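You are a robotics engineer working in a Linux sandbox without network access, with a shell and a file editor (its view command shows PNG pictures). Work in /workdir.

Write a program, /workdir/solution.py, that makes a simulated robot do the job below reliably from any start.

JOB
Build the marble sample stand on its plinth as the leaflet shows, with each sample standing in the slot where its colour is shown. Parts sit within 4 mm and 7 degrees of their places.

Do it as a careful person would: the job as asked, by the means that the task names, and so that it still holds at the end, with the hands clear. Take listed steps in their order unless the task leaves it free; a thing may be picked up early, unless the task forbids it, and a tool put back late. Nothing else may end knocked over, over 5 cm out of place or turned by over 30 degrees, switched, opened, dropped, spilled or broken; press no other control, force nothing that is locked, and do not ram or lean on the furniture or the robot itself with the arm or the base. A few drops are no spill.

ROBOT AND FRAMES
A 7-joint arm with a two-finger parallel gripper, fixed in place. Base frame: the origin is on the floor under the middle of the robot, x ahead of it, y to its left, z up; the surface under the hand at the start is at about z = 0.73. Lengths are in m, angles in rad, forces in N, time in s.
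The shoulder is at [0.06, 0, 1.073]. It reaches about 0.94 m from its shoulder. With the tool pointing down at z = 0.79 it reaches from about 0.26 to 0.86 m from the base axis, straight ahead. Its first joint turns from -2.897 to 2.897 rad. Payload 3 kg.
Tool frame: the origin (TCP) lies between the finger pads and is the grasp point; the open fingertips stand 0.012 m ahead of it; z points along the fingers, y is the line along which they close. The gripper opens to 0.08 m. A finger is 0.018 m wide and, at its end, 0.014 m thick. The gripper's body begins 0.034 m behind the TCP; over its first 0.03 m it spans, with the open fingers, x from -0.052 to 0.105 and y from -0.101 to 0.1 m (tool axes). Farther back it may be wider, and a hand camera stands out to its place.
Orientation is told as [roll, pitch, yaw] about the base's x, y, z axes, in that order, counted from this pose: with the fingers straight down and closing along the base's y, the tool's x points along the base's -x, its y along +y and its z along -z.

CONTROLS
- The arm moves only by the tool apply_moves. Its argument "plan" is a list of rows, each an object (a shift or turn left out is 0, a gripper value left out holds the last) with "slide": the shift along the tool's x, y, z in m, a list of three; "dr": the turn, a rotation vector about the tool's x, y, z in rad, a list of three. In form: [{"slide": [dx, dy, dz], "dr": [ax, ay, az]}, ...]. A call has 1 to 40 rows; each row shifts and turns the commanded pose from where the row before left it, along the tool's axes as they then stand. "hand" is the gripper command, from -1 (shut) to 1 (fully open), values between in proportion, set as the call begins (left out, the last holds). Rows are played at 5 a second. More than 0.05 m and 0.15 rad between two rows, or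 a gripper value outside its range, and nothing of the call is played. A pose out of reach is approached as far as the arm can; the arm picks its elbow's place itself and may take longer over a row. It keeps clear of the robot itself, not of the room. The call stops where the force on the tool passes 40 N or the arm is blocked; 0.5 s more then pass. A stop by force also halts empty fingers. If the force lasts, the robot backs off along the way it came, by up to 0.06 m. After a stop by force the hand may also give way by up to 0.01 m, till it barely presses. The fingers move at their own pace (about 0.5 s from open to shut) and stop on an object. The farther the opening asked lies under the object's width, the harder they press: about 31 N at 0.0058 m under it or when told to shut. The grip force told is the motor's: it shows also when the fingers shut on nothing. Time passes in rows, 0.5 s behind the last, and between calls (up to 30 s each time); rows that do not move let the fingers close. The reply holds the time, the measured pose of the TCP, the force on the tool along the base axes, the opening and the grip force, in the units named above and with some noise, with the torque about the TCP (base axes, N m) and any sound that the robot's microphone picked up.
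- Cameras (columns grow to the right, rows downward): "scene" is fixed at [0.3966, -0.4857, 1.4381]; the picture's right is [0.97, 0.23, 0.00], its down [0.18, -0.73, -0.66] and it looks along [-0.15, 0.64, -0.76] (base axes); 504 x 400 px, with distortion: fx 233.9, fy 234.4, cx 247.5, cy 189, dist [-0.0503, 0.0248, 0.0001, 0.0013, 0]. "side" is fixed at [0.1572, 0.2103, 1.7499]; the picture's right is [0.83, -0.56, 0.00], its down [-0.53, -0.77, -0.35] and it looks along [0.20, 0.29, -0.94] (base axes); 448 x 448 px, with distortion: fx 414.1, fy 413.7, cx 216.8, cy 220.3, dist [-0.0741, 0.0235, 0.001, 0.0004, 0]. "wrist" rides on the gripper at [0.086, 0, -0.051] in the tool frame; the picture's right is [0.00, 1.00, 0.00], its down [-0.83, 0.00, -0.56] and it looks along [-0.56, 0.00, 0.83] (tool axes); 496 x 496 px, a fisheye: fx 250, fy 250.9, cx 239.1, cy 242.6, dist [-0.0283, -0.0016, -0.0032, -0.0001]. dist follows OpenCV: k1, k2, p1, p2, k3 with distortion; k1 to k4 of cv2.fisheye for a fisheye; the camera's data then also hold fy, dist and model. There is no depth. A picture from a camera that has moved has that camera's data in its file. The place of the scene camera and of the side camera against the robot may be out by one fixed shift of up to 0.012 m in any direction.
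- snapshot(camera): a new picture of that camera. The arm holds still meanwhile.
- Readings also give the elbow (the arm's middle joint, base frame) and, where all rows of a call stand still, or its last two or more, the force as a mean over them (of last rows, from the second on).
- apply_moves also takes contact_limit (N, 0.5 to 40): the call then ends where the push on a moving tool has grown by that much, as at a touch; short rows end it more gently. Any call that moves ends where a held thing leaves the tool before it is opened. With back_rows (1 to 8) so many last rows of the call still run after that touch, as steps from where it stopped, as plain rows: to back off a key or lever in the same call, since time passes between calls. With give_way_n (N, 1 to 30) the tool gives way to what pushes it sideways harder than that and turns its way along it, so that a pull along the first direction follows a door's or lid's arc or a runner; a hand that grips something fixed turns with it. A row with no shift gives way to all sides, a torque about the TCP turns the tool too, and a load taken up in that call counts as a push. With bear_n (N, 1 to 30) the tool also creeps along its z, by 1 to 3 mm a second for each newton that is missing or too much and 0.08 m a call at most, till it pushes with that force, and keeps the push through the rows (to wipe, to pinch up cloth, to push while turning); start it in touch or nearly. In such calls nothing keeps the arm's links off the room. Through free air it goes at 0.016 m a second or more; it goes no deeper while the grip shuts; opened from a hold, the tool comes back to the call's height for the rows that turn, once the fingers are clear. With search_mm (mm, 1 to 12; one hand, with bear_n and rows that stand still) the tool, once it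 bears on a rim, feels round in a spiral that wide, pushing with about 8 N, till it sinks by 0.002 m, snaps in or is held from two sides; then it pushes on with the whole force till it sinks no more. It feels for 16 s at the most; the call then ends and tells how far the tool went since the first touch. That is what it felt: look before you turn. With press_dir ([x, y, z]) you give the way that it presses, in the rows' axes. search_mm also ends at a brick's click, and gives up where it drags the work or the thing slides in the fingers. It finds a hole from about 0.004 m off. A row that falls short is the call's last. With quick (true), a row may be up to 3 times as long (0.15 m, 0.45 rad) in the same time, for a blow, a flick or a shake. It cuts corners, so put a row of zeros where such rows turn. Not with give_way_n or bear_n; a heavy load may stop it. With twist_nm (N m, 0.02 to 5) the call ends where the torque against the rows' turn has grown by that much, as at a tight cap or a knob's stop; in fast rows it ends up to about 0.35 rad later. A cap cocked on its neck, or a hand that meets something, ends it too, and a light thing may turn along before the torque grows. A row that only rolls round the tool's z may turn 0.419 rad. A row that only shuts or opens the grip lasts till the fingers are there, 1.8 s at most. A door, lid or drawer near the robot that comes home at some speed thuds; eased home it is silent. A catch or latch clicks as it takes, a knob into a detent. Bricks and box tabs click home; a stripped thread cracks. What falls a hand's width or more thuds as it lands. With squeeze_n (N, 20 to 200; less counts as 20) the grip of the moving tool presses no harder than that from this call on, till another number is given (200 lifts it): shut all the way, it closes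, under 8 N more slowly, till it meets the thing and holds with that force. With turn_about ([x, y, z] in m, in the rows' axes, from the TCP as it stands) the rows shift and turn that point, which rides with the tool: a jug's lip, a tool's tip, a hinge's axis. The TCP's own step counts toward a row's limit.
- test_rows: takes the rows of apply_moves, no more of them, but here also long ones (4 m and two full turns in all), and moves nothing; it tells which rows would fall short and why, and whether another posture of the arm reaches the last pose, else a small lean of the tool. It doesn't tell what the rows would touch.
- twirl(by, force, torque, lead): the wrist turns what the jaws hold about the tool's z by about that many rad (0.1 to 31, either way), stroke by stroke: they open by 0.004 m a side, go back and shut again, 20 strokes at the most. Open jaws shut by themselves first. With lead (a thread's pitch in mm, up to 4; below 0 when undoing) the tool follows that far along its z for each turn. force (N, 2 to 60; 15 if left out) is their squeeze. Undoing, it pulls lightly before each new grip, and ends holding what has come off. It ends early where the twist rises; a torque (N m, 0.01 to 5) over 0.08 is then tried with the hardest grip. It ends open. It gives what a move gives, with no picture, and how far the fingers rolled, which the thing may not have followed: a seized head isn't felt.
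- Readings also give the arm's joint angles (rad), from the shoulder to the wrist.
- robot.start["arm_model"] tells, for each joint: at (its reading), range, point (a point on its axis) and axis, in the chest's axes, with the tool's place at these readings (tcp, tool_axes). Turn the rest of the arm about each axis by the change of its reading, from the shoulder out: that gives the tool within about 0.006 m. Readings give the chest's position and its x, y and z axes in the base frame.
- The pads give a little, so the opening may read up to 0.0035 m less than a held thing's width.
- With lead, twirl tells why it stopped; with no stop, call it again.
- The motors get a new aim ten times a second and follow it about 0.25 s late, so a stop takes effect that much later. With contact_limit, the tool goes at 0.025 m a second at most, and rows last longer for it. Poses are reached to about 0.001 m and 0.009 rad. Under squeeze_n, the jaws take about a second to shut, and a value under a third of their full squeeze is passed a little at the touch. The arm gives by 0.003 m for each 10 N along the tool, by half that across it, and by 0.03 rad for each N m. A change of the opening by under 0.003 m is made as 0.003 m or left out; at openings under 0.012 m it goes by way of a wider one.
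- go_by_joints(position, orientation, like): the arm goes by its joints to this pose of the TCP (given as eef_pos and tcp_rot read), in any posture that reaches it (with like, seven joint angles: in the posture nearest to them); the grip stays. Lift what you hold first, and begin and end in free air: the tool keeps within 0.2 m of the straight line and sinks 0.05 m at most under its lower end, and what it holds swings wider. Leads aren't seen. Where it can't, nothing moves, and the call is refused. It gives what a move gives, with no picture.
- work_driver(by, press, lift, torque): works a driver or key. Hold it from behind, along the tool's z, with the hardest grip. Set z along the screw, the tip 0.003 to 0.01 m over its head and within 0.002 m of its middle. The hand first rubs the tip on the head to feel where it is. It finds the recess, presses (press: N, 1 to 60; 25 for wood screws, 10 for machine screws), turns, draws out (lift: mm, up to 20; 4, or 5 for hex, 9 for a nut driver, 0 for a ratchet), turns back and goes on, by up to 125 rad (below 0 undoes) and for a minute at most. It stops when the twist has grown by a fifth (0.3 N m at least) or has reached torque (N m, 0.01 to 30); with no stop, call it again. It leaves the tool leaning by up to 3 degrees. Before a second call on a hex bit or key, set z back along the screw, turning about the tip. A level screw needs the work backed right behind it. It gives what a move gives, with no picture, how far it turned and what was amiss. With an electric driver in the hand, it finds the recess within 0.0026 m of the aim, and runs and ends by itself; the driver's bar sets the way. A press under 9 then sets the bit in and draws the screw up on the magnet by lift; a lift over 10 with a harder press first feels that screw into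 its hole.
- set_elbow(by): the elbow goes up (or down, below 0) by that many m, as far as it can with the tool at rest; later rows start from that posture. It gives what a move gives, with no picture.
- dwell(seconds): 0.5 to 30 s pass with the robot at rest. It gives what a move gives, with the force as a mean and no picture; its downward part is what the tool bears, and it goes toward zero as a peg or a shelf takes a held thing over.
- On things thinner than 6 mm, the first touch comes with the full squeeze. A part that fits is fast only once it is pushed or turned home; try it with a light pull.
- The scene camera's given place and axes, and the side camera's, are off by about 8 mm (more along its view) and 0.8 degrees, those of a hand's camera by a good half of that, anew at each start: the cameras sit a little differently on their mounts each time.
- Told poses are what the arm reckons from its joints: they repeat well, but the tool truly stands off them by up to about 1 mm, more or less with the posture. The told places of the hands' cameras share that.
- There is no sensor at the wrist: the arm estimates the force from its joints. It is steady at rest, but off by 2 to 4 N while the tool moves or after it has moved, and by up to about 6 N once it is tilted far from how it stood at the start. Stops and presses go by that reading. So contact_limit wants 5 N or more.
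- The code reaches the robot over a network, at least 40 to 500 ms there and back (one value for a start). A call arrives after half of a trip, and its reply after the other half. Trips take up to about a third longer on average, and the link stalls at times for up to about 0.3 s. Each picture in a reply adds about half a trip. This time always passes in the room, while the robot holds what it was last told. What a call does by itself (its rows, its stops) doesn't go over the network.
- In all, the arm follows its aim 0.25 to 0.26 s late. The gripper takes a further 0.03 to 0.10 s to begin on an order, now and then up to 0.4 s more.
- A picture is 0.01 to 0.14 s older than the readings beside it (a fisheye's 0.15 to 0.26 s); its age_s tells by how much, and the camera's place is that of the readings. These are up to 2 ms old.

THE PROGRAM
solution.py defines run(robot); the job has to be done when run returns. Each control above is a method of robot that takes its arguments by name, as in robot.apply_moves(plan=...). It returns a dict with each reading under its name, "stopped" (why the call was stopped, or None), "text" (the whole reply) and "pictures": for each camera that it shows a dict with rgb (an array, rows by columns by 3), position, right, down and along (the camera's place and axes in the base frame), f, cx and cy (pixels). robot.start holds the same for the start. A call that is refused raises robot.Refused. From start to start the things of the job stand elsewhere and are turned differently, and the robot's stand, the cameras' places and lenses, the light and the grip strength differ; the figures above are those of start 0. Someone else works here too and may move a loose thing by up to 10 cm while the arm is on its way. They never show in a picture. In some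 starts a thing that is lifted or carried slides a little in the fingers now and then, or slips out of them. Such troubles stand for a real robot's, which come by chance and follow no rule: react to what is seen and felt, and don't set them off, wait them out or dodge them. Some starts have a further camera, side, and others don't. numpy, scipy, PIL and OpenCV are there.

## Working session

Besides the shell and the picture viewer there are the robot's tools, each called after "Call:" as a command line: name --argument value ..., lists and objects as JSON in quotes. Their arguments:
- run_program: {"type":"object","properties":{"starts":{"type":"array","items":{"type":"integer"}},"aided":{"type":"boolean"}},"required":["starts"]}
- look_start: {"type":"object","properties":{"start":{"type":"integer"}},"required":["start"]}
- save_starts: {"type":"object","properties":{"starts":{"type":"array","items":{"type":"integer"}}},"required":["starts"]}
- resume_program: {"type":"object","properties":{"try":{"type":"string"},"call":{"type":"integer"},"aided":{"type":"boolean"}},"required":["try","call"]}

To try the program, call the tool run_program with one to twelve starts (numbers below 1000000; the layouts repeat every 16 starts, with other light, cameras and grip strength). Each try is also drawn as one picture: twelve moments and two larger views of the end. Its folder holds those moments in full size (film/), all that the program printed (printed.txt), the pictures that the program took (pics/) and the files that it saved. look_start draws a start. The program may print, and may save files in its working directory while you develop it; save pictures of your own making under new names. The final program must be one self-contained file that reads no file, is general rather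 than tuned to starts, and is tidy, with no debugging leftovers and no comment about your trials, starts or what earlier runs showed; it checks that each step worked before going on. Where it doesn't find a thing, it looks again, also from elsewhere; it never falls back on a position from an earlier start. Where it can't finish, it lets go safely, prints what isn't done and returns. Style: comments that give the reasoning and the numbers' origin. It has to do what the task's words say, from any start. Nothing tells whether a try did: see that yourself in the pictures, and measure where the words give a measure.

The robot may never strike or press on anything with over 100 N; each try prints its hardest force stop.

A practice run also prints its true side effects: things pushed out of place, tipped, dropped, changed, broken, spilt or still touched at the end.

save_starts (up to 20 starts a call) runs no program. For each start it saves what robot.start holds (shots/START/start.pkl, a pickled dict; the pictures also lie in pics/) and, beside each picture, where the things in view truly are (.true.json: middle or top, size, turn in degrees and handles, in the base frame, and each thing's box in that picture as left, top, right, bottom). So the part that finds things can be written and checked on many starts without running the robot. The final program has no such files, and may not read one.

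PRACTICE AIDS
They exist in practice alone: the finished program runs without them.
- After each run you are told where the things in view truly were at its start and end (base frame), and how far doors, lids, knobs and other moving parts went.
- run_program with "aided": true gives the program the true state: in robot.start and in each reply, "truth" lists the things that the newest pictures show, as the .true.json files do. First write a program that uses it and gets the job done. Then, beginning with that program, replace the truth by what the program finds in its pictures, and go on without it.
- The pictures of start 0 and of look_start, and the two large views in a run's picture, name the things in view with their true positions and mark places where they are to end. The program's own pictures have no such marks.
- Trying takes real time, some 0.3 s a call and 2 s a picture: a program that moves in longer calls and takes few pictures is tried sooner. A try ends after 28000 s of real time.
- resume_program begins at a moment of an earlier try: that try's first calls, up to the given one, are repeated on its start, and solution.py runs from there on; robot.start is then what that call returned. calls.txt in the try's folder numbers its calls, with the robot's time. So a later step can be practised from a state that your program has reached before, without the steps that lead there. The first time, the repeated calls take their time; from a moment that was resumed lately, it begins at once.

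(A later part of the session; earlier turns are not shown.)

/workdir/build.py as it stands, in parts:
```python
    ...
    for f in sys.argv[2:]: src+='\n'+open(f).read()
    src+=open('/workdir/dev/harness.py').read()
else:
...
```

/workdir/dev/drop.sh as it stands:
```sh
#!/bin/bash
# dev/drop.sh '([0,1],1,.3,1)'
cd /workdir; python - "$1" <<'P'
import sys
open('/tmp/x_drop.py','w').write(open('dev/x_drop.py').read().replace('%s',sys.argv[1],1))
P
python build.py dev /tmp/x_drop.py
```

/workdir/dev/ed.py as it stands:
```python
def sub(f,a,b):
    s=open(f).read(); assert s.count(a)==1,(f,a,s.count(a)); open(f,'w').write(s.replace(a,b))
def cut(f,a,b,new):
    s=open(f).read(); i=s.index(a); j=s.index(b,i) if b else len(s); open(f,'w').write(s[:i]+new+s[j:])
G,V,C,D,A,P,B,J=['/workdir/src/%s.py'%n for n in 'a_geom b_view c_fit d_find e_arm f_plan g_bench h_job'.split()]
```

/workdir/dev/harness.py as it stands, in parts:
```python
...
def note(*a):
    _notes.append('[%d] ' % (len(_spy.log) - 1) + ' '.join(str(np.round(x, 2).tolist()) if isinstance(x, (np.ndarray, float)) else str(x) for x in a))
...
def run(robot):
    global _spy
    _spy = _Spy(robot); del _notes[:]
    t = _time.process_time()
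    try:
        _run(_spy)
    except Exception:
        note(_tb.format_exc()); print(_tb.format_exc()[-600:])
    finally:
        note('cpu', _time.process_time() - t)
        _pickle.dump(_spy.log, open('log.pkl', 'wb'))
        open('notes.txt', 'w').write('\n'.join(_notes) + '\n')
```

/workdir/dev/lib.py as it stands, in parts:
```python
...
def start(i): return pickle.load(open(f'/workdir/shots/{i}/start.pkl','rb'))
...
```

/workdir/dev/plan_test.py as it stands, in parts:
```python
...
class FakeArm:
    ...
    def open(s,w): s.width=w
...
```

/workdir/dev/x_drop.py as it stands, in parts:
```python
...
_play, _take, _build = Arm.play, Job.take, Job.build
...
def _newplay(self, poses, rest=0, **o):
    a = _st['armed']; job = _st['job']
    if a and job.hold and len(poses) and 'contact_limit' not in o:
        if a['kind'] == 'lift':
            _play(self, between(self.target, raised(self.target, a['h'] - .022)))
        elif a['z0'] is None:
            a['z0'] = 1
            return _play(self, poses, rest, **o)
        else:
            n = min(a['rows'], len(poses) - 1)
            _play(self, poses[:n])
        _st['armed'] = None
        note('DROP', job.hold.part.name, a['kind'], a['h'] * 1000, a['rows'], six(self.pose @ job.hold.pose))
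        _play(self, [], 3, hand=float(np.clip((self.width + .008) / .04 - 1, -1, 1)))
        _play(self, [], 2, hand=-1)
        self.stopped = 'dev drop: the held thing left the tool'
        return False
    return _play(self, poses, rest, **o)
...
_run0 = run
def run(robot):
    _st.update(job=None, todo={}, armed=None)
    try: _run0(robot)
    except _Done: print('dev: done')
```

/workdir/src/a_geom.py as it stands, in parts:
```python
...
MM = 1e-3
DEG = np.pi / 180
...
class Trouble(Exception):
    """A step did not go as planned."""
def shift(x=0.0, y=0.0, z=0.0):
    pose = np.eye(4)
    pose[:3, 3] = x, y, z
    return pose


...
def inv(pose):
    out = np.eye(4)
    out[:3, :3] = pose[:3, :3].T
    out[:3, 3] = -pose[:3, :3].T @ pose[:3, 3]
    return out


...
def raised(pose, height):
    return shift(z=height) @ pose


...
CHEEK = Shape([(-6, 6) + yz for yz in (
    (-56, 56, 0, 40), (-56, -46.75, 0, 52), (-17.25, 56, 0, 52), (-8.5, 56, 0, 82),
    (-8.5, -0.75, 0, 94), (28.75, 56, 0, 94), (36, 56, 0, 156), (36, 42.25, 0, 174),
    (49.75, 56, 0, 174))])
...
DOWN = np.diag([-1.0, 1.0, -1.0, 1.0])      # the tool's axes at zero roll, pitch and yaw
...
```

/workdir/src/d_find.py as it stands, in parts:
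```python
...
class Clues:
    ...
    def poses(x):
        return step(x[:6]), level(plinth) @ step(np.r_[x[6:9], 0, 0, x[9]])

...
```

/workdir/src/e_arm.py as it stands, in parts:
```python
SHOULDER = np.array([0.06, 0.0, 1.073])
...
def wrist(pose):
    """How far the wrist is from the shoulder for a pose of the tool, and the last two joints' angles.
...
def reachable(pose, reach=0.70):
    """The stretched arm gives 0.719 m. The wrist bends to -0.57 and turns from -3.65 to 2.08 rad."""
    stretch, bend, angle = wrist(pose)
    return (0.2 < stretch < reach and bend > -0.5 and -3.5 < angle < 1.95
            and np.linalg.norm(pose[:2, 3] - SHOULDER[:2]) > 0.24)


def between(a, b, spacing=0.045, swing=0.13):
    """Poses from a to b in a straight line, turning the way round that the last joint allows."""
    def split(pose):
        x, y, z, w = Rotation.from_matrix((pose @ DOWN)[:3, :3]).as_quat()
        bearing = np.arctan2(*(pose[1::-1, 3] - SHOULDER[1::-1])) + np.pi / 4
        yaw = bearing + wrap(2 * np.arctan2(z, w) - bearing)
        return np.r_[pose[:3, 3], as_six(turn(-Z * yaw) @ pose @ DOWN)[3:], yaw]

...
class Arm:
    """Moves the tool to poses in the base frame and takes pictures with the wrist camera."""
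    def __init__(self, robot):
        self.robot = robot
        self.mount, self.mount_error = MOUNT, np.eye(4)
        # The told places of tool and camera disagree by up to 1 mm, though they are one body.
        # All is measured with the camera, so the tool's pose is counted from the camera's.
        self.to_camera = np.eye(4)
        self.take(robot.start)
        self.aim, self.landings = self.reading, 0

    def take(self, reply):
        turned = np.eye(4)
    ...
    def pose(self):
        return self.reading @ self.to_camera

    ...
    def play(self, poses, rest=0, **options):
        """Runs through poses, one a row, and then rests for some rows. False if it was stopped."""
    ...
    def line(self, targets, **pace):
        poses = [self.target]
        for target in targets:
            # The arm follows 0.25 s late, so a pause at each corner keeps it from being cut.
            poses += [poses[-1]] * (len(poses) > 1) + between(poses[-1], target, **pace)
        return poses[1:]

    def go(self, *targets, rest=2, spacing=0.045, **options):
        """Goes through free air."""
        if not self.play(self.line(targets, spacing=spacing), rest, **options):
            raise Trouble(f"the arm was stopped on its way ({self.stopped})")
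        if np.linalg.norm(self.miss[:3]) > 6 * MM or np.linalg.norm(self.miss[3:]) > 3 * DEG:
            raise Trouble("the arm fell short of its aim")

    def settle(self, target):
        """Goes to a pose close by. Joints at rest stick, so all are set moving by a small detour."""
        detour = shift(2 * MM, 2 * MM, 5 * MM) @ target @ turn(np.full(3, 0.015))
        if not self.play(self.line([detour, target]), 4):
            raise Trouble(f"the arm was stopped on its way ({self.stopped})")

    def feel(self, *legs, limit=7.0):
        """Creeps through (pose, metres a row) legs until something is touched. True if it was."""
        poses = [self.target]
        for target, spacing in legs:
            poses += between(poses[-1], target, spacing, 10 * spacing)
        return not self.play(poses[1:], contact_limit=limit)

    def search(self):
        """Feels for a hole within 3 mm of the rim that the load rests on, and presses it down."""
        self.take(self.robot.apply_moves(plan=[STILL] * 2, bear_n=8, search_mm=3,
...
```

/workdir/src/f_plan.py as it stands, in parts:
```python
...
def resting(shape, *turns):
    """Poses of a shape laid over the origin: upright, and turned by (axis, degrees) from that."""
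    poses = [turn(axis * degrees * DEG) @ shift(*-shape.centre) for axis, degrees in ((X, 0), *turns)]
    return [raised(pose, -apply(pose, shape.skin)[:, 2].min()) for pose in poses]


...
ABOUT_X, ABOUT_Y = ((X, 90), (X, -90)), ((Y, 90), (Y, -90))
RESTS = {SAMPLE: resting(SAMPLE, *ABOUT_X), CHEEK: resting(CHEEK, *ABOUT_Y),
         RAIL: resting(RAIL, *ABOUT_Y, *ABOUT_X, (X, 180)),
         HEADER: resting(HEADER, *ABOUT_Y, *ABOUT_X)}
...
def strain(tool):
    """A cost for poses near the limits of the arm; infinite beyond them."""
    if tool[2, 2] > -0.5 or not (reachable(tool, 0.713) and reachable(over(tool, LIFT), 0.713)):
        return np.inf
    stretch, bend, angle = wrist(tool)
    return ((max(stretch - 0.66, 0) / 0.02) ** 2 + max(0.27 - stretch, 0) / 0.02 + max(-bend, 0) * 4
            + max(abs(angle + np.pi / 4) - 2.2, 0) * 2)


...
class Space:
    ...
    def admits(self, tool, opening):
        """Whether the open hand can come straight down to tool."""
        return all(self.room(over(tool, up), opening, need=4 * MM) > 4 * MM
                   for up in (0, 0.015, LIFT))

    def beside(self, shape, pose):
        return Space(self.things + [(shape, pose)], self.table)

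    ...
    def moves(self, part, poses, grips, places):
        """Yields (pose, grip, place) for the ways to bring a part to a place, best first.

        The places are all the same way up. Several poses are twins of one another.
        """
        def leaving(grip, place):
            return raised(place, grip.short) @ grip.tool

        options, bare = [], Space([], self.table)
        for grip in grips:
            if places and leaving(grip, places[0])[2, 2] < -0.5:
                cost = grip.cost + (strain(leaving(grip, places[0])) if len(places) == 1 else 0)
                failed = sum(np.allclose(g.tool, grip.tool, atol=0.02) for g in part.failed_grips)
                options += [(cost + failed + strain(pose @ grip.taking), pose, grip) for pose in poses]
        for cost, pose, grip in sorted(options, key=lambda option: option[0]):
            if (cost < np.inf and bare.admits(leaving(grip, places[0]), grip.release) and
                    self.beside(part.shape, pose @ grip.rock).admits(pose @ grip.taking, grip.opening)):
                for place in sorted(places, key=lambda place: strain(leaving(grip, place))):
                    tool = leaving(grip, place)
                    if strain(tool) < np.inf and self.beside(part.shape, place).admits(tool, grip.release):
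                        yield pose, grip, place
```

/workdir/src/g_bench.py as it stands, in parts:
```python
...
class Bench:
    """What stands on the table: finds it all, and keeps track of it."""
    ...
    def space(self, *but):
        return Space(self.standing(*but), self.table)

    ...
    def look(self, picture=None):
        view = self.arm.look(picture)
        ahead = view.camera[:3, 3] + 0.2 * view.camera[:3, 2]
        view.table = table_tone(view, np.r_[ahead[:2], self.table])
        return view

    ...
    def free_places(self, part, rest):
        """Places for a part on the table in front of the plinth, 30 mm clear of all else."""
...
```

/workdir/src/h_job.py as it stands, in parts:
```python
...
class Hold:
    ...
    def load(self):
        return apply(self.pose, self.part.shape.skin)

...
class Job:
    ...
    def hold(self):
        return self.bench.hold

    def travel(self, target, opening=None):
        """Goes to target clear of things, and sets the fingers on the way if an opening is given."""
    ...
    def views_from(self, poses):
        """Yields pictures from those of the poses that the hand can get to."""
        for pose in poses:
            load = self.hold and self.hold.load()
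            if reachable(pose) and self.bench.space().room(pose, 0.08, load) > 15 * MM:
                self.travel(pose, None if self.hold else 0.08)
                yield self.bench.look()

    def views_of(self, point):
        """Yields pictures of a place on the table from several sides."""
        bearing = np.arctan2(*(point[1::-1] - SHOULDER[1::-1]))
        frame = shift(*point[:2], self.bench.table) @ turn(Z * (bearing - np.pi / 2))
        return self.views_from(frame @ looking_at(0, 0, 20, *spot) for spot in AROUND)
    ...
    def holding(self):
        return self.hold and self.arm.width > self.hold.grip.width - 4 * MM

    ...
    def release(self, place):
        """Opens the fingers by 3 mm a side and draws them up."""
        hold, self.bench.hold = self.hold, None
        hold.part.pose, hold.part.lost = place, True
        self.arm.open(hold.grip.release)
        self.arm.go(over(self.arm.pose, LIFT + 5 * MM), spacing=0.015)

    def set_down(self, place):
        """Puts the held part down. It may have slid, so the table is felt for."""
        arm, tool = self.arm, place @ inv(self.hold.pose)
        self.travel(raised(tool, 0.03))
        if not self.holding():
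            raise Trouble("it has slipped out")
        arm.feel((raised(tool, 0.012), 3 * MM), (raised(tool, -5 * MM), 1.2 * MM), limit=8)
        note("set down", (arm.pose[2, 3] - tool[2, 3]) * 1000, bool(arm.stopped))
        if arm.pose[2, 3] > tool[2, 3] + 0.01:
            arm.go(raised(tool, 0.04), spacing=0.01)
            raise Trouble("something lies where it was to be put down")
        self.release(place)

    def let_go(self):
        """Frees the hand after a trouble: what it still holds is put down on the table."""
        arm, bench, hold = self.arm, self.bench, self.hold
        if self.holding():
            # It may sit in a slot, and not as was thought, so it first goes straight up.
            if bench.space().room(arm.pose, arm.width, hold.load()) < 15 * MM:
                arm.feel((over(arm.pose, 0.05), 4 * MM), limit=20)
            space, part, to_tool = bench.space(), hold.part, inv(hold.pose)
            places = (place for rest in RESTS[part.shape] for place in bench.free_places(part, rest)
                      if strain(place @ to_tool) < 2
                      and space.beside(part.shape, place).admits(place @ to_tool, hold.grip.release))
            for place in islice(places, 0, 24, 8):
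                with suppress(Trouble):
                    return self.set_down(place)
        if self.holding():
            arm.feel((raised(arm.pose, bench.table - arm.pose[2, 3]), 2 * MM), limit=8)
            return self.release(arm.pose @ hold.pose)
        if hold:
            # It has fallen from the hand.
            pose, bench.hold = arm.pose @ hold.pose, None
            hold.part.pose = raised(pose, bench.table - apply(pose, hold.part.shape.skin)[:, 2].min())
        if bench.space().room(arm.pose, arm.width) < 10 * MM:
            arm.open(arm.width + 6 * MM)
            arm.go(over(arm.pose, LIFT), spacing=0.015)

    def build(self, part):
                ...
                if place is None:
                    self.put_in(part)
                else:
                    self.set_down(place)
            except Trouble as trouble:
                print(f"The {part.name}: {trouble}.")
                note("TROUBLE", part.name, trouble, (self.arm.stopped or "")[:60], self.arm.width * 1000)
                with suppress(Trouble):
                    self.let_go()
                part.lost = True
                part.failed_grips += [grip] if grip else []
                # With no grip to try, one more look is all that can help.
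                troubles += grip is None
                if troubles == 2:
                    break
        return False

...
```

View /tmp/a.png

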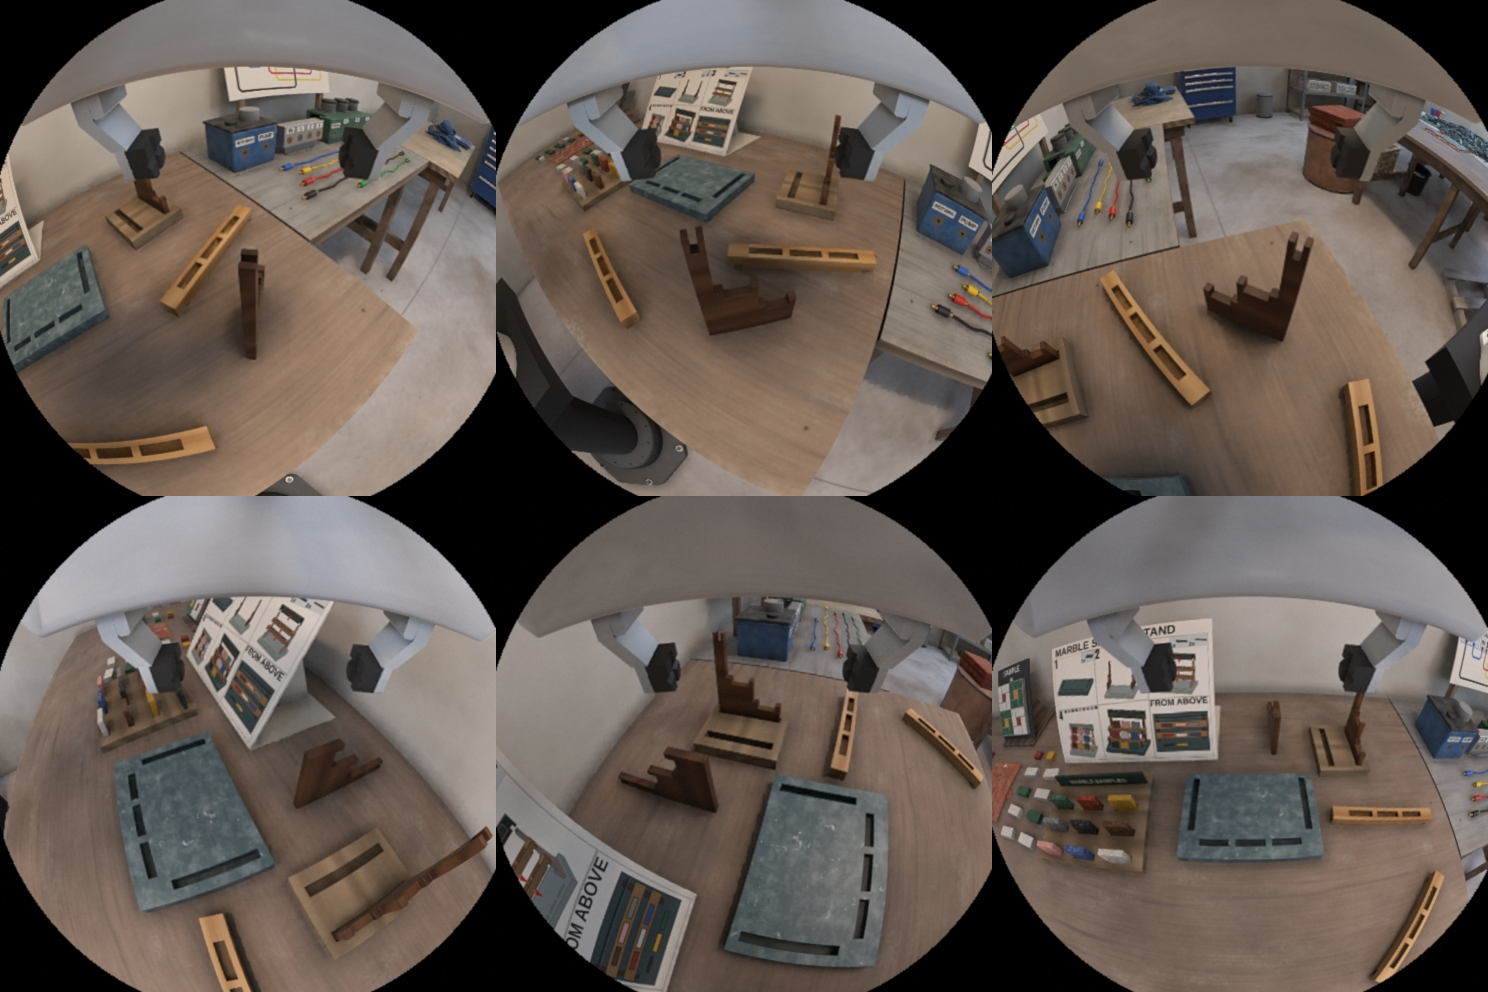

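```bash
cd /workdir && cat > /tmp/t.py <<'E'
exec(open('/workdir/dev/lib.py').read())
def tool(r):
    R=np.eye(4);R[:3,:3]=Rotation.from_euler('xyz',r['tcp_rot']).as_matrix();return shift(*r['eef_pos'])@R@DOWN
rows=[]
for d in sorted(glob.glob('/workdir/runs/01[4-8]*')):
    L=pickle.load(open(d+'/log.pkl','rb'))
    for i,(n,k,r) in enumerate(L):
        if 'eef_pos' in r:
            T=tool(r);out=T[:2,3]-SHOULDER[:2];side=np.cross(np.r_[out/np.linalg.norm(out),0],T[:3,2])[2]
            rows.append(np.r_[wrist(T),side,r['joint angles'],r['elbow'][2],int(d.split('start')[1]),i])
R=np.array(rows);np.save('/tmp/R.npy',R)
for a,b in zip(np.arange(.2,.72,.04),np.arange(.24,.76,.04)):
    q=R[(R[:,0]>=a)&(R[:,0]<b)]
    if len(q): print('%.2f n%4d j4 %.2f..%.2f |j3| %.2f %.2f |j5| %.2f j6 %.2f..%.2f elbow %.2f'%(a,len(q),q[:,7].min(),q[:,7].max(),np.median(abs(q[:,6])),abs(q[:,6]).max(),abs(q[:,8]).max(),q[:,9].min(),q[:,9].max(),q[:,11].min()))
for s in (102,107): 
    q=R[R[:,12]==s]; print(q[(q[:,13]>(66 if s==102 else 27))][::2,[0,1,2,3,4,5,6,7,8,9,10,13]].round(2))
print([ (j['range']) for j in L[0][2]['arm_model']['joints']] if 'joints' in L[0][2]['arm_model'] else L[0][2]['arm_model'].keys())
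E
python /tmp/t.py
```

```text
0.20 n   7 j4 2.88..2.97 |j3| 0.15 2.03 |j5| 1.27 j6 0.03..1.74 elbow 1.07
0.24 n  14 j4 2.29..2.94 |j3| 0.07 2.23 |j5| 2.86 j6 -0.57..1.52 elbow 1.21
0.28 n  47 j4 2.12..2.81 |j3| 0.29 2.26 |j5| 2.88 j6 -0.57..1.45 elbow 1.30
0.32 n 308 j4 2.12..2.69 |j3| 0.13 1.03 |j5| 2.71 j6 -0.52..0.96 elbow 1.29
0.36 n 485 j4 2.38..2.57 |j3| 0.22 0.85 |j5| 1.11 j6 -0.34..1.30 elbow 1.28
0.40 n 396 j4 2.22..2.44 |j3| 0.27 2.33 |j5| 1.02 j6 -0.20..1.08 elbow 1.28
0.44 n 828 j4 2.07..2.30 |j3| 0.23 2.15 |j5| 1.13 j6 -0.25..1.44 elbow 1.26
0.48 n 677 j4 1.90..2.16 |j3| 0.26 2.03 |j5| 1.09 j6 -0.17..1.38 elbow 1.24
0.52 n 785 j4 1.75..2.01 |j3| 0.28 1.80 |j5| 1.16 j6 -0.18..1.90 elbow 1.21
0.56 n 753 j4 1.60..1.83 |j3| 0.30 2.32 |j5| 0.98 j6 -0.07..1.26 elbow 1.20
0.60 n 465 j4 1.38..1.64 |j3| 0.36 2.28 |j5| 1.00 j6 0.13..1.34 elbow 1.17
0.64 n 435 j4 1.08..1.42 |j3| 0.35 0.89 |j5| 0.91 j6 0.22..1.30 elbow 1.12
0.68 n  71 j4 0.65..1.11 |j3| 0.39 2.30 |j5| 0.98 j6 0.32..1.46 elbow 1.05
[[ 0.57  0.09 -0.31  0.11  0.54  0.78 -0.07  1.71  0.74  0.18 -0.85 67.  ]
 [ 0.57  0.09 -0.3   0.1   0.55  0.78 -0.08  1.71  0.74  0.18 -0.84 69.  ]
 [ 0.42  0.55 -1.82  0.5   0.22  0.37  0.44  2.33  0.63  0.65 -2.26 71.  ]
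 [ 0.42  0.56 -1.81  0.5   0.22  0.35  0.44  2.34  0.62  0.66 -2.25 73.  ]
 [ 0.61  1.34 -2.93  0.11  0.03  0.74  0.2   1.6  -0.03  1.33 -2.91 75.  ]
 [ 0.3  -0.21  1.11 -0.35  1.81  0.6  -0.81  2.26  2.88 -0.22 -1.74 77.  ]
 [ 0.29 -0.18  1.09 -0.35  1.82  0.57 -0.82  2.26  2.85 -0.24 -1.73 79.  ]
 [ 0.3  -0.22  1.11 -0.35  1.81  0.6  -0.8   2.26  2.85 -0.22 -1.71 81.  ]
 [ 0.29  0.34  0.91 -0.34  2.21  0.28 -1.28  2.2   2.84 -0.57 -1.93 83.  ]
 [ 0.27  0.39  0.48 -0.15  2.86  0.05 -1.96  2.29  2.86 -0.57 -2.36 85.  ]]
[[ 0.48  0.04  0.26 -0.09  0.78  0.6  -0.44  2.11  0.75  0.1  -0.32 28.  ]
 [ 0.38  0.58 -1.99  0.4  -0.5   0.24  0.18  2.47  0.6   0.67 -2.42 30.  ]
 [ 0.38  0.59 -1.98  0.4  -0.5   0.21  0.18  2.48  0.6   0.68 -2.41 32.  ]
 [ 0.32  0.2   1.56 -0.4   1.16  0.59 -0.4   2.12  2.71 -0.52 -1.16 34.  ]
 [ 0.28  0.58 -2.25  0.37  1.67  0.22 -1.4   2.75  0.87  0.81 -2.87 36.  ]
 [ 0.28  0.62 -2.25  0.37  1.82  0.21 -1.56  2.76  0.82  0.82 -2.83 38.  ]
 [ 0.28  0.55 -2.26  0.37  1.57  0.24 -1.29  2.75  0.91  0.8  -2.89 40.  ]
 [ 0.31  1.15 -2.08  0.37  2.35  0.7  -2.26  2.67  0.78  1.45 -2.78 42.  ]
 [ 0.25  0.91 -1.44  0.14  2.3   1.06 -2.23  2.84  0.94  1.33 -2.18 44.  ]
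 [ 0.25  0.91 -1.43  0.14  2.14  1.25 -2.13  2.82  1.06  1.52 -2.27 47.  ]]
dict_keys(['at', 'range', 'point', 'axis', 'slides', 'tcp', 'tool_axes'])
```

```bash
cd /workdir && cat > /tmp/p.py <<'E'
exec(open('dev/ed.py').read())
sub(A,'return (0.2 < stretch < reach and','return (0.25 < stretch < reach and')
sub(A,'''        self.aim, self.landings = self.reading, 0

    def take(''','''        self.aim, self.landings, self.cramped = self.reading, 0, False

    def take(''')
sub(A,'''        if np.linalg.norm(self.miss[:3]) > 6 * MM or np.linalg.norm(self.miss[3:]) > 3 * DEG:
            raise Trouble("the arm fell short of its aim")
''','''        if np.linalg.norm(self.miss[:3]) > 6 * MM or np.linalg.norm(self.miss[3:]) > 3 * DEG:
            self.cramped = True
            raise Trouble("the arm fell short of its aim")

    def unwind(self):
        """If the arm has worked itself into a joint's end, takes it back to its first posture.

        Such a move may sink by 0.05 m, so it is made 0.4 m over the table.
        """
        if self.cramped:
            start, self.cramped = self.robot.start, False
            self.play(self.line([raised(self.pose, max(1.13 - self.pose[2, 3], 0))]))
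            with suppress(self.robot.Refused):
                self.take(self.robot.go_by_joints(position=[*start["eef_pos"][:2], 1.13],
                                                  orientation=list(start["tcp_rot"]),
                                                  like=list(start["joint angles"])))
            self.aim, self.landings = self.reading, 0
''')
sub(P,'''max(0.27 - stretch, 0) / 0.02 + max(-bend, 0) * 4
            + max(abs(angle + np.pi / 4) - 2.2, 0) * 2)''','''max(0.35 - stretch, 0) / 0.04
            + max(-bend, 0) * 4 + max(abs(angle + np.pi / 4) - 1.8, 0) * 2)''')
sub(P,'CHEEK: resting(CHEEK, *ABOUT_Y),','CHEEK: resting(CHEEK, (X, -90), *ABOUT_Y),')
sub(J,'''                self.travel(pose, None if self.hold else 0.08)
                yield self.bench.look()
''','''                try:
                    self.travel(pose, None if self.hold else 0.08)
                except Trouble:
                    self.arm.unwind()
                else:
                    yield self.bench.look()
''')
cut(J,'    def set_down(self, place):','    def let_go','''    def set_down(self, place):
        """Puts the held part down. It may have slid, so the table is felt for."""
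        arm, tool = self.arm, place @ inv(self.hold.pose)
        self.travel(raised(tool, 0.035))
        if not self.holding():
            raise Trouble("it has slipped out")
        if not arm.feel((raised(tool, 0.012), 2.5 * MM), (raised(tool, -0.012), 1.2 * MM), limit=8):
            raise Trouble("the table was not felt under it")
        note("set down", (arm.pose[2, 3] - tool[2, 3]) * 1000, bool(arm.stopped))
        self.release(place)

''')
sub(J,'''            places = (place for rest in RESTS[part.shape] for place in bench.free_places(part, rest)
                      if strain(place @ to_tool) < 2
                      and space.beside(part.shape, place).admits(place @ to_tool, hold.grip.release))
            for place in islice(places, 0, 24, 8):
''','''            places = (place for rest in RESTS[part.shape]
                      for place in space.ways_down(part, to_tool, hold.grip.release,
                                                   bench.free_places(part, rest)))
            for place in islice(places, 0, 12, 4):
''')
sub(J,'''                    self.let_go()
                part.lost = True''','''                    self.let_go()
                self.arm.unwind()
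                part.lost = True''')
cut(P,'''                for place in sorted(places, key=lambda place: strain(leaving(grip, place))):''',None,'''                for place in self.ways_down(part, grip.tool, grip.release, places, grip.short):
                    yield pose, grip, place

    def ways_down(self, part, tool, opening, places, short=0.0):
        """Yields the places where a part can be let go, those that suit the arm best first."""
        tools = [raised(place, short) @ tool for place in places]
        for cost, k in sorted((strain(tool), k) for k, tool in enumerate(tools)):
            if cost < np.inf and self.beside(part.shape, places[k]).admits(tools[k], opening):
                yield places[k]
''')
# dev: dump of every search for a lost part
s=open('dev/harness.py').read()
s=s.replace("def run(robot):\n    global _spy","""_spots = []; _spot, _like, _look = Bench.spot, like, Arm.look
def like(tone, scatter):
    f = _like(tone, scatter); f.args = (tone, scatter); return f
def _newlook(self, picture=None):
    v = _look(self, picture); v.idx = len(_spy.log) - 1; return v
def _newspot(self, views, part, radius):
    _spots.append(dict(i=len(_spy.log) - 1, part=part.name, radius=radius, table=self.table,
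        views=[(v.idx, v.camera.copy(), v.hand.copy(), v.hand_boxes, v.table) for v in views],
        things=[(t.name, t.pose.copy(), t.base and t.base.name, t.lost, getattr(t.looks, 'args', None), t.home and t.home[1]) for t in self.things]))
    return _spot(self, views, part, radius)
Bench.spot, Arm.look = _newspot, _newlook
def run(robot):
    del _spots[:]
    global _spy""").replace("        open('notes.txt'","        _pickle.dump(_spots, open('spots.pkl', 'wb'))\n        open('notes.txt'")
open('dev/harness.py','w').write(s)
s=open('dev/x_drop.py').read()
s=s.replace("            _play(self, between(self.target, raised(self.target, a['h'] - .022)))\n","            _play(self, between(self.target, raised(self.target, a['h'] - .022)))\n            more = between(self.target, raised(self.target, .015))\n")
s=s.replace("            _play(self, poses[:n])\n","            _play(self, poses[:n]); more = poses[n:n + 2]\n")
s=s.replace("_play(self, [], 3, hand=float(np.clip((self.width + .008) / .04 - 1, -1, 1)))","_play(self, more, 1, hand=float(np.clip((self.width + .006) / .04 - 1, -1, 1)))")
open('dev/x_drop.py','w').write(s)
E
python /tmp/p.py && python dev/plan_test.py 0 1 2 3 4 5 6 7 8 9 10 11 12 13 14 15 > /tmp/pt.txt; grep -c '!!' /tmp/pt.txt; grep -o 'RELAY' /tmp/pt.txt | wc -l; dev/drop.sh '([0,1],1,.75,1)'
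```

```text
1
3
1947 lines
```

Call:
run_program --starts '[108,109,110,111,112,113,114,115]' --aided true

```text
start 108: the program ran to its end; ended at 245 s after 130 calls; force stops 0; side effects: none; picture: runs/019_start108/film.png
truly, at the start (base frame, m): stepped cheek middle [0.642, 0.513, 0.823], turned -63.0 degrees; stepped cheek middle [0.672, 0.455, 0.823], turned -63.0 degrees; slotted rail middle [0.29, 0.353, 0.742], turned -105.0 degrees; slotted rail middle [0.581, 0.317, 0.742], turned -60.0 degrees; header sign middle [0.241, 0.792, 0.759], turned -39.0 degrees; black marble sample middle [0.169, 0.703, 0.761], turned -39.0 degrees; yellow marble sample middle [0.267, 0.694, 0.761], turned -39.0 degrees; green marble sample middle [0.14, 0.797, 0.761], turned -39.0 degrees; red marble sample middle [0.203, 0.745, 0.761], turned -39.0 degrees; white marble sample middle [0.198, 0.608, 0.761], turned -39.0 degrees; blue marble sample middle [0.134, 0.66, 0.761], turned -39.0 degrees; brown marble sample middle [0.232, 0.651, 0.761], turned -39.0 degrees; pink marble sample middle [0.07, 0.712, 0.761], turned -39.0 degrees; grey marble sample middle [0.105, 0.754, 0.761], turned -39.0 degrees
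truly, at the end (base frame, m): stepped cheek middle [0.363, 0.651, 0.823], turned -45.0 degrees; stepped cheek middle [0.51, 0.504, 0.823], turned -45.0 degrees; slotted rail middle [0.29, 0.353, 0.742], turned -105.0 degrees; slotted rail middle [0.581, 0.317, 0.742], turned -60.0 degrees; header sign middle [0.241, 0.792, 0.759], turned -39.0 degrees; black marble sample middle [0.169, 0.703, 0.761], turned -39.0 degrees; yellow marble sample middle [0.267, 0.694, 0.761], turned -39.0 degrees; green marble sample middle [0.14, 0.797, 0.761], turned -39.0 degrees; red marble sample middle [0.203, 0.745, 0.761], turned -39.0 degrees; white marble sample middle [0.198, 0.608, 0.761], turned -39.0 degrees; blue marble sample middle [0.134, 0.66, 0.761], turned -39.0 degrees; brown marble sample middle [0.232, 0.651, 0.761], turned -39.0 degrees; pink marble sample middle [0.07, 0.712, 0.761], turned -39.0 degrees; grey marble sample middle [0.105, 0.754, 0.761], turned -39.0 degrees; stand plinth middle [0.423, 0.564, 0.741], turned -45.0 degrees; cheek holder middle [0.657, 0.484, 0.742], turned -63.0 degrees
The left cheek: the arm was stopped on its way (dev drop: the held thing left the tool).
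The right cheek: the arm was stopped on its way (dev drop: the held thing left the tool).
dev: done

start 109: the program ran to its end; ended at 324 s after 159 calls; force stops 0; side effects: none; picture: runs/019_start109/film.png
truly, at the start (base frame, m): stepped cheek middle [0.717, -0.321, 0.823], turned -92.0 degrees; stepped cheek middle [0.714, -0.386, 0.823], turned -92.0 degrees; slotted rail middle [0.486, -0.117, 0.742], turned 96.0 degrees; slotted rail middle [0.503, -0.38, 0.742], turned 104.0 degrees; header sign middle [0.717, 0.168, 0.759], turned -114.0 degrees; black marble sample middle [0.611, 0.214, 0.761], turned -114.0 degrees; yellow marble sample middle [0.629, 0.117, 0.761], turned -114.0 degrees; green marble sample middle [0.695, 0.267, 0.761], turned -114.0 degrees; red marble sample middle [0.662, 0.192, 0.761], turned -114.0 degrees; white marble sample middle [0.528, 0.161, 0.761], turned -114.0 degrees; blue marble sample middle [0.561, 0.236, 0.761], turned -114.0 degrees; brown marble sample middle [0.578, 0.139, 0.761], turned -114.0 degrees; pink marble sample middle [0.594, 0.311, 0.761], turned -114.0 degrees; grey marble sample middle [0.644, 0.289, 0.761], turned -114.0 degrees; stand plinth middle [0.648, -0.1, 0.741], turned -90.0 degrees; sample holder middle [0.639, 0.202, 0.739], turned -114.0 degrees
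truly, at the end (base frame, m): stepped cheek middle [0.668, 0.004, 0.823], turned -90.0 degrees; stepped cheek middle [0.668, -0.204, 0.823], turned -90.0 degrees; slotted rail middle [0.486, -0.117, 0.742], turned 96.0 degrees; slotted rail middle [0.503, -0.38, 0.742], turned 104.0 degrees; header sign middle [0.717, 0.168, 0.759], turned -114.0 degrees; black marble sample middle [0.611, 0.214, 0.761], turned -114.0 degrees; yellow marble sample middle [0.629, 0.117, 0.761], turned -114.0 degrees; green marble sample middle [0.695, 0.267, 0.761], turned -114.0 degrees; red marble sample middle [0.662, 0.192, 0.761], turned -114.0 degrees; white marble sample middle [0.528, 0.161, 0.761], turned -114.0 degrees; blue marble sample middle [0.561, 0.236, 0.761], turned -114.0 degrees; brown marble sample middle [0.578, 0.139, 0.761], turned -114.0 degrees; pink marble sample middle [0.594, 0.311, 0.761], turned -114.0 degrees; grey marble sample middle [0.644, 0.289, 0.761], turned -114.0 degrees; stand plinth middle [0.648, -0.1, 0.741], turned -90.0 degrees; cheek holder middle [0.715, -0.353, 0.742], turned -92.0 degrees
The left cheek: the arm was stopped on its way (dev drop: the held thing left the tool).
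The right cheek: the arm was stopped on its way (dev drop: the held thing left the tool).
dev: done

start 110: the program ran to its end; ended at 501 s after 223 calls; force stops 0; side effects: none; picture: runs/019_start110/film.png
truly, at the start (base frame, m): stepped cheek middle [0.776, 0.425, 0.823], turned -47.0 degrees; stepped cheek middle [0.821, 0.377, 0.823], turned -47.0 degrees; slotted rail middle [0.566, 0.067, 0.742], turned -27.0 degrees; slotted rail middle [0.776, 0.192, 0.742], turned -150.0 degrees; header sign middle [0.33, 0.664, 0.759], turned -59.0 degrees; black marble sample middle [0.232, 0.605, 0.761], turned -59.0 degrees; yellow marble sample middle [0.321, 0.563, 0.761], turned -59.0 degrees; green marble sample middle [0.237, 0.703, 0.761], turned -59.0 degrees; red marble sample middle [0.279, 0.633, 0.761], turned -59.0 degrees; white marble sample middle [0.227, 0.506, 0.761], turned -59.0 degrees; blue marble sample middle [0.185, 0.577, 0.761], turned -59.0 degrees; brown marble sample middle [0.274, 0.535, 0.761], turned -59.0 degrees; pink marble sample middle [0.142, 0.647, 0.761], turned -59.0 degrees; grey marble sample middle [0.19, 0.675, 0.761], turned -59.0 degrees; sample holder middle [0.257, 0.62, 0.739], turned -59.0 degrees
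truly, at the end (base frame, m): stepped cheek middle [0.47, 0.546, 0.823], turned -45.0 degrees; stepped cheek middle [0.617, 0.399, 0.823], turned -45.0 degrees; slotted rail middle [0.566, 0.067, 0.742], turned -27.0 degrees; slotted rail middle [0.776, 0.192, 0.742], turned -150.0 degrees; header sign middle [0.33, 0.664, 0.759], turned -59.0 degrees; black marble sample middle [0.232, 0.605, 0.761], turned -59.0 degrees; yellow marble sample middle [0.321, 0.563, 0.761], turned -59.0 degrees; green marble sample middle [0.237, 0.703, 0.761], turned -59.0 degrees; red marble sample middle [0.279, 0.633, 0.761], turned -59.0 degrees; white marble sample middle [0.227, 0.506, 0.761], turned -59.0 degrees; blue marble sample middle [0.185, 0.577, 0.761], turned -59.0 degrees; brown marble sample middle [0.274, 0.535, 0.761], turned -59.0 degrees; pink marble sample middle [0.142, 0.647, 0.761], turned -59.0 degrees; grey marble sample middle [0.19, 0.675, 0.761], turned -59.0 degrees; stand plinth middle [0.529, 0.458, 0.741], turned -45.0 degrees; cheek holder middle [0.798, 0.401, 0.742], turned -47.0 degrees
The left cheek: the arm was stopped on its way (dev drop: the held thing left the tool).
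The right cheek: the arm was stopped on its way (dev drop: the held thing left the tool).
The right cheek: the arm fell short of its aim.
dev: done

start 111: the program ran to its end; ended at 342 s after 144 calls; force stops 0; side effects: none; picture: runs/019_start111/film.png
truly, at the start (base frame, m): stepped cheek middle [0.615, 0.441, 0.823], turned -54.0 degrees; stepped cheek middle [0.654, 0.387, 0.823], turned -54.0 degrees; slotted rail middle [0.6, 0.284, 0.742], turned -48.0 degrees; slotted rail middle [0.444, 0.306, 0.742], turned 155.0 degrees; header sign middle [0.27, 0.831, 0.759], turned -37.0 degrees; black marble sample middle [0.201, 0.739, 0.761], turned -37.0 degrees; yellow marble sample middle [0.299, 0.733, 0.761], turned -37.0 degrees; green marble sample middle [0.169, 0.833, 0.761], turned -37.0 degrees; red marble sample middle [0.234, 0.783, 0.761], turned -37.0 degrees; white marble sample middle [0.233, 0.646, 0.761], turned -37.0 degrees; blue marble sample middle [0.167, 0.696, 0.761], turned -37.0 degrees; brown marble sample middle [0.266, 0.69, 0.761], turned -37.0 degrees; pink marble sample middle [0.102, 0.745, 0.761], turned -37.0 degrees; grey marble sample middle [0.135, 0.789, 0.761], turned -37.0 degrees; stand plinth middle [0.423, 0.564, 0.741], turned -45.0 degrees; sample holder middle [0.219, 0.763, 0.739], turned -37.0 degrees
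truly, at the end (base frame, m): stepped cheek middle [0.364, 0.652, 0.823], turned -45.0 degrees; stepped cheek middle [0.51, 0.504, 0.823], turned -45.0 degrees; slotted rail middle [0.6, 0.284, 0.742], turned -48.0 degrees; slotted rail middle [0.444, 0.306, 0.742], turned 155.0 degrees; header sign middle [0.27, 0.831, 0.759], turned -37.0 degrees; black marble sample middle [0.201, 0.739, 0.761], turned -37.0 degrees; yellow marble sample middle [0.299, 0.733, 0.761], turned -37.0 degrees; green marble sample middle [0.169, 0.833, 0.761], turned -37.0 degrees; red marble sample middle [0.234, 0.783, 0.761], turned -37.0 degrees; white marble sample middle [0.233, 0.646, 0.761], turned -37.0 degrees; blue marble sample middle [0.167, 0.696, 0.761], turned -37.0 degrees; brown marble sample middle [0.266, 0.69, 0.761], turned -37.0 degrees; pink marble sample middle [0.102, 0.745, 0.761], turned -37.0 degrees; grey marble sample middle [0.135, 0.789, 0.761], turned -37.0 degrees; stand plinth middle [0.423, 0.564, 0.741], turned -45.0 degrees; cheek holder middle [0.634, 0.414, 0.742], turned -54.0 degrees
The left cheek: the arm was stopped on its way (dev drop: the held thing left the tool).
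The right cheek: the arm was stopped on its way (dev drop: the held thing left the tool).
dev: done

start 112: the program ran to its end; ended at 592 s after 260 calls; force stops 0; side effects: none; picture: runs/019_start112/film.png
truly, at the start (base frame, m): stepped cheek middle [0.668, 0.485, 0.823], turned -49.0 degrees; stepped cheek middle [0.712, 0.436, 0.823], turned -49.0 degrees; slotted rail middle [0.465, 0.214, 0.742], turned -176.0 degrees; slotted rail middle [0.603, 0.313, 0.742], turned -61.0 degrees; header sign middle [0.233, 0.802, 0.759], turned -54.0 degrees; black marble sample middle [0.141, 0.734, 0.761], turned -54.0 degrees; yellow marble sample middle [0.234, 0.701, 0.761], turned -54.0 degrees; green marble sample middle [0.136, 0.833, 0.761], turned -54.0 degrees; red marble sample middle [0.185, 0.767, 0.761], turned -54.0 degrees; white marble sample middle [0.145, 0.635, 0.761], turned -54.0 degrees; blue marble sample middle [0.096, 0.701, 0.761], turned -54.0 degrees; brown marble sample middle [0.189, 0.668, 0.761], turned -54.0 degrees; pink marble sample middle [0.048, 0.767, 0.761], turned -54.0 degrees; grey marble sample middle [0.092, 0.8, 0.761], turned -54.0 degrees; stand plinth middle [0.423, 0.564, 0.741], turned -45.0 degrees
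truly, at the end (base frame, m): stepped cheek middle [0.363, 0.652, 0.823], turned -45.0 degrees; stepped cheek middle [0.51, 0.505, 0.823], turned -45.0 degrees; slotted rail middle [0.465, 0.214, 0.742], turned -176.0 degrees; slotted rail middle [0.603, 0.313, 0.742], turned -61.0 degrees; header sign middle [0.233, 0.802, 0.759], turned -54.0 degrees; black marble sample middle [0.141, 0.734, 0.761], turned -54.0 degrees; yellow marble sample middle [0.234, 0.701, 0.761], turned -54.0 degrees; green marble sample middle [0.136, 0.833, 0.761], turned -54.0 degrees; red marble sample middle [0.185, 0.767, 0.761], turned -54.0 degrees; white marble sample middle [0.145, 0.635, 0.761], turned -54.0 degrees; blue marble sample middle [0.096, 0.701, 0.761], turned -54.0 degrees; brown marble sample middle [0.189, 0.668, 0.761], turned -54.0 degrees; pink marble sample middle [0.048, 0.767, 0.761], turned -54.0 degrees; grey marble sample middle [0.092, 0.8, 0.761], turned -54.0 degrees; stand plinth middle [0.423, 0.564, 0.741], turned -45.0 degrees; cheek holder middle [0.69, 0.46, 0.742], turned -49.0 degrees
The left cheek: the arm was stopped on its way (dev drop: the held thing left the tool).
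The left cheek: it is not where it was.
The right cheek: the arm was stopped on its way (dev drop: the held thing left the tool).
The right cheek: it does not come up.
The right cheek: the arm was stopped on its way (stopped in row 2: the held thing left the tool; the commanded pose is now the measured one).
The right cheek: the arm fell short of its aim.
dev: done

start 113: the program ran to its end; ended at 344 s after 166 calls; force stops 0; side effects: none; picture: runs/019_start113/film.png
truly, at the start (base frame, m): stepped cheek middle [0.727, -0.338, 0.823], turned -104.0 degrees; stepped cheek middle [0.711, -0.402, 0.823], turned -104.0 degrees; slotted rail middle [0.421, -0.282, 0.742], turned 169.0 degrees; slotted rail middle [0.605, -0.364, 0.742], turned -91.0 degrees; header sign middle [0.625, 0.187, 0.759], turned -97.0 degrees; black marble sample middle [0.511, 0.201, 0.761], turned -97.0 degrees; yellow marble sample middle [0.556, 0.113, 0.761], turned -97.0 degrees; green marble sample middle [0.576, 0.275, 0.761], turned -97.0 degrees; red marble sample middle [0.566, 0.194, 0.761], turned -97.0 degrees; white marble sample middle [0.447, 0.127, 0.761], turned -97.0 degrees; blue marble sample middle [0.457, 0.208, 0.761], turned -97.0 degrees; brown marble sample middle [0.501, 0.12, 0.761], turned -97.0 degrees; pink marble sample middle [0.467, 0.289, 0.761], turned -97.0 degrees; grey marble sample middle [0.522, 0.282, 0.761], turned -97.0 degrees; sample holder middle [0.541, 0.197, 0.739], turned -97.0 degrees; white marble tile middle [0.532, 0.417, 0.737], turned -94.0 degrees
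truly, at the end (base frame, m): stepped cheek middle [0.668, 0.004, 0.823], turned -90.0 degrees; stepped cheek middle [0.668, -0.204, 0.823], turned -90.0 degrees; slotted rail middle [0.421, -0.282, 0.742], turned 169.0 degrees; slotted rail middle [0.605, -0.364, 0.742], turned -91.0 degrees; header sign middle [0.625, 0.187, 0.759], turned -97.0 degrees; black marble sample middle [0.511, 0.201, 0.761], turned -97.0 degrees; yellow marble sample middle [0.556, 0.113, 0.761], turned -97.0 degrees; green marble sample middle [0.576, 0.275, 0.761], turned -97.0 degrees; red marble sample middle [0.566, 0.194, 0.761], turned -97.0 degrees; white marble sample middle [0.447, 0.127, 0.761], turned -97.0 degrees; blue marble sample middle [0.457, 0.208, 0.761], turned -97.0 degrees; brown marble sample middle [0.501, 0.12, 0.761], turned -97.0 degrees; pink marble sample middle [0.467, 0.289, 0.761], turned -97.0 degrees; grey marble sample middle [0.522, 0.282, 0.761], turned -97.0 degrees; stand plinth middle [0.648, -0.1, 0.741], turned -90.0 degrees; cheek holder middle [0.719, -0.369, 0.742], turned -104.0 degrees
The left cheek: the arm was stopped on its way (dev drop: the held thing left the tool).
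The right cheek: the arm was stopped on its way (dev drop: the held thing left the tool).
dev: done

start 114: the program ran to its end; ended at 307 s after 144 calls; force stops 0; side effects: none; picture: runs/019_start114/film.png
truly, at the start (base frame, m): stepped cheek middle [0.857, -0.198, 0.823], turned -117.0 degrees; stepped cheek middle [0.827, -0.257, 0.823], turned -117.0 degrees; slotted rail middle [0.417, -0.071, 0.742], turned 59.0 degrees; slotted rail middle [0.659, -0.316, 0.742], turned -121.0 degrees; header sign middle [0.754, 0.243, 0.759], turned -95.0 degrees; black marble sample middle [0.64, 0.253, 0.761], turned -95.0 degrees; yellow marble sample middle [0.688, 0.166, 0.761], turned -95.0 degrees; green marble sample middle [0.701, 0.33, 0.761], turned -95.0 degrees; red marble sample middle [0.695, 0.248, 0.761], turned -95.0 degrees; white marble sample middle [0.578, 0.175, 0.761], turned -95.0 degrees; blue marble sample middle [0.585, 0.257, 0.761], turned -95.0 degrees; brown marble sample middle [0.633, 0.171, 0.761], turned -95.0 degrees; pink marble sample middle [0.592, 0.339, 0.761], turned -95.0 degrees; grey marble sample middle [0.647, 0.334, 0.761], turned -95.0 degrees; sample holder middle [0.67, 0.25, 0.739], turned -95.0 degrees; white marble tile middle [0.532, 0.467, 0.737], turned -94.0 degrees
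truly, at the end (base frame, m): stepped cheek middle [0.668, 0.054, 0.823], turned -90.0 degrees; stepped cheek middle [0.668, -0.154, 0.823], turned -90.0 degrees; slotted rail middle [0.417, -0.071, 0.742], turned 59.0 degrees; slotted rail middle [0.659, -0.316, 0.742], turned -121.0 degrees; header sign middle [0.754, 0.243, 0.759], turned -95.0 degrees; black marble sample middle [0.64, 0.253, 0.761], turned -95.0 degrees; yellow marble sample middle [0.688, 0.166, 0.761], turned -95.0 degrees; green marble sample middle [0.701, 0.33, 0.761], turned -95.0 degrees; red marble sample middle [0.695, 0.248, 0.761], turned -95.0 degrees; white marble sample middle [0.578, 0.175, 0.761], turned -95.0 degrees; blue marble sample middle [0.585, 0.257, 0.761], turned -95.0 degrees; brown marble sample middle [0.633, 0.171, 0.761], turned -95.0 degrees; pink marble sample middle [0.592, 0.339, 0.761], turned -95.0 degrees; grey marble sample middle [0.647, 0.334, 0.761], turned -95.0 degrees; stand plinth middle [0.648, -0.05, 0.741], turned -90.0 degrees; cheek holder middle [0.843, -0.226, 0.742], turned -117.0 degrees
The left cheek: the arm was stopped on its way (dev drop: the held thing left the tool).
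The right cheek: the arm was stopped on its way (dev drop: the held thing left the tool).
dev: done

start 115: the program ran to its end; ended at 307 s after 141 calls; force stops 0; side effects: none; picture: runs/019_start115/film.png
truly, at the start (base frame, m): stepped cheek middle [0.762, 0.419, 0.823], turned -52.0 degrees; stepped cheek middle [0.803, 0.368, 0.823], turned -52.0 degrees; slotted rail middle [0.513, 0.164, 0.742], turned 134.0 degrees; slotted rail middle [0.709, 0.221, 0.742], turned -59.0 degrees; header sign middle [0.404, 0.745, 0.759], turned -48.0 degrees; black marble sample middle [0.319, 0.667, 0.761], turned -48.0 degrees; yellow marble sample middle [0.415, 0.644, 0.761], turned -48.0 degrees; green marble sample middle [0.305, 0.765, 0.761], turned -48.0 degrees; red marble sample middle [0.36, 0.704, 0.761], turned -48.0 degrees; white marble sample middle [0.334, 0.57, 0.761], turned -48.0 degrees; blue marble sample middle [0.279, 0.63, 0.761], turned -48.0 degrees; brown marble sample middle [0.375, 0.607, 0.761], turned -48.0 degrees; pink marble sample middle [0.223, 0.691, 0.761], turned -48.0 degrees; grey marble sample middle [0.264, 0.728, 0.761], turned -48.0 degrees
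truly, at the end (base frame, m): stepped cheek middle [0.469, 0.546, 0.823], turned -45.0 degrees; stepped cheek middle [0.617, 0.399, 0.823], turned -45.0 degrees; slotted rail middle [0.513, 0.164, 0.742], turned 134.0 degrees; slotted rail middle [0.709, 0.221, 0.742], turned -59.0 degrees; header sign middle [0.404, 0.745, 0.759], turned -48.0 degrees; black marble sample middle [0.319, 0.667, 0.761], turned -48.0 degrees; yellow marble sample middle [0.415, 0.644, 0.761], turned -48.0 degrees; green marble sample middle [0.305, 0.765, 0.761], turned -48.0 degrees; red marble sample middle [0.36, 0.704, 0.761], turned -48.0 degrees; white marble sample middle [0.334, 0.57, 0.761], turned -48.0 degrees; blue marble sample middle [0.279, 0.63, 0.761], turned -48.0 degrees; brown marble sample middle [0.375, 0.607, 0.761], turned -48.0 degrees; pink marble sample middle [0.223, 0.691, 0.761], turned -48.0 degrees; grey marble sample middle [0.264, 0.728, 0.761], turned -48.0 degrees; stand plinth middle [0.529, 0.458, 0.741], turned -45.0 degrees; cheek holder middle [0.782, 0.393, 0.742], turned -52.0 degrees
The left cheek: the arm was stopped on its way (dev drop: the held thing left the tool).
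The right cheek: the arm was stopped on its way (dev drop: the held thing left the tool).
dev: done
```

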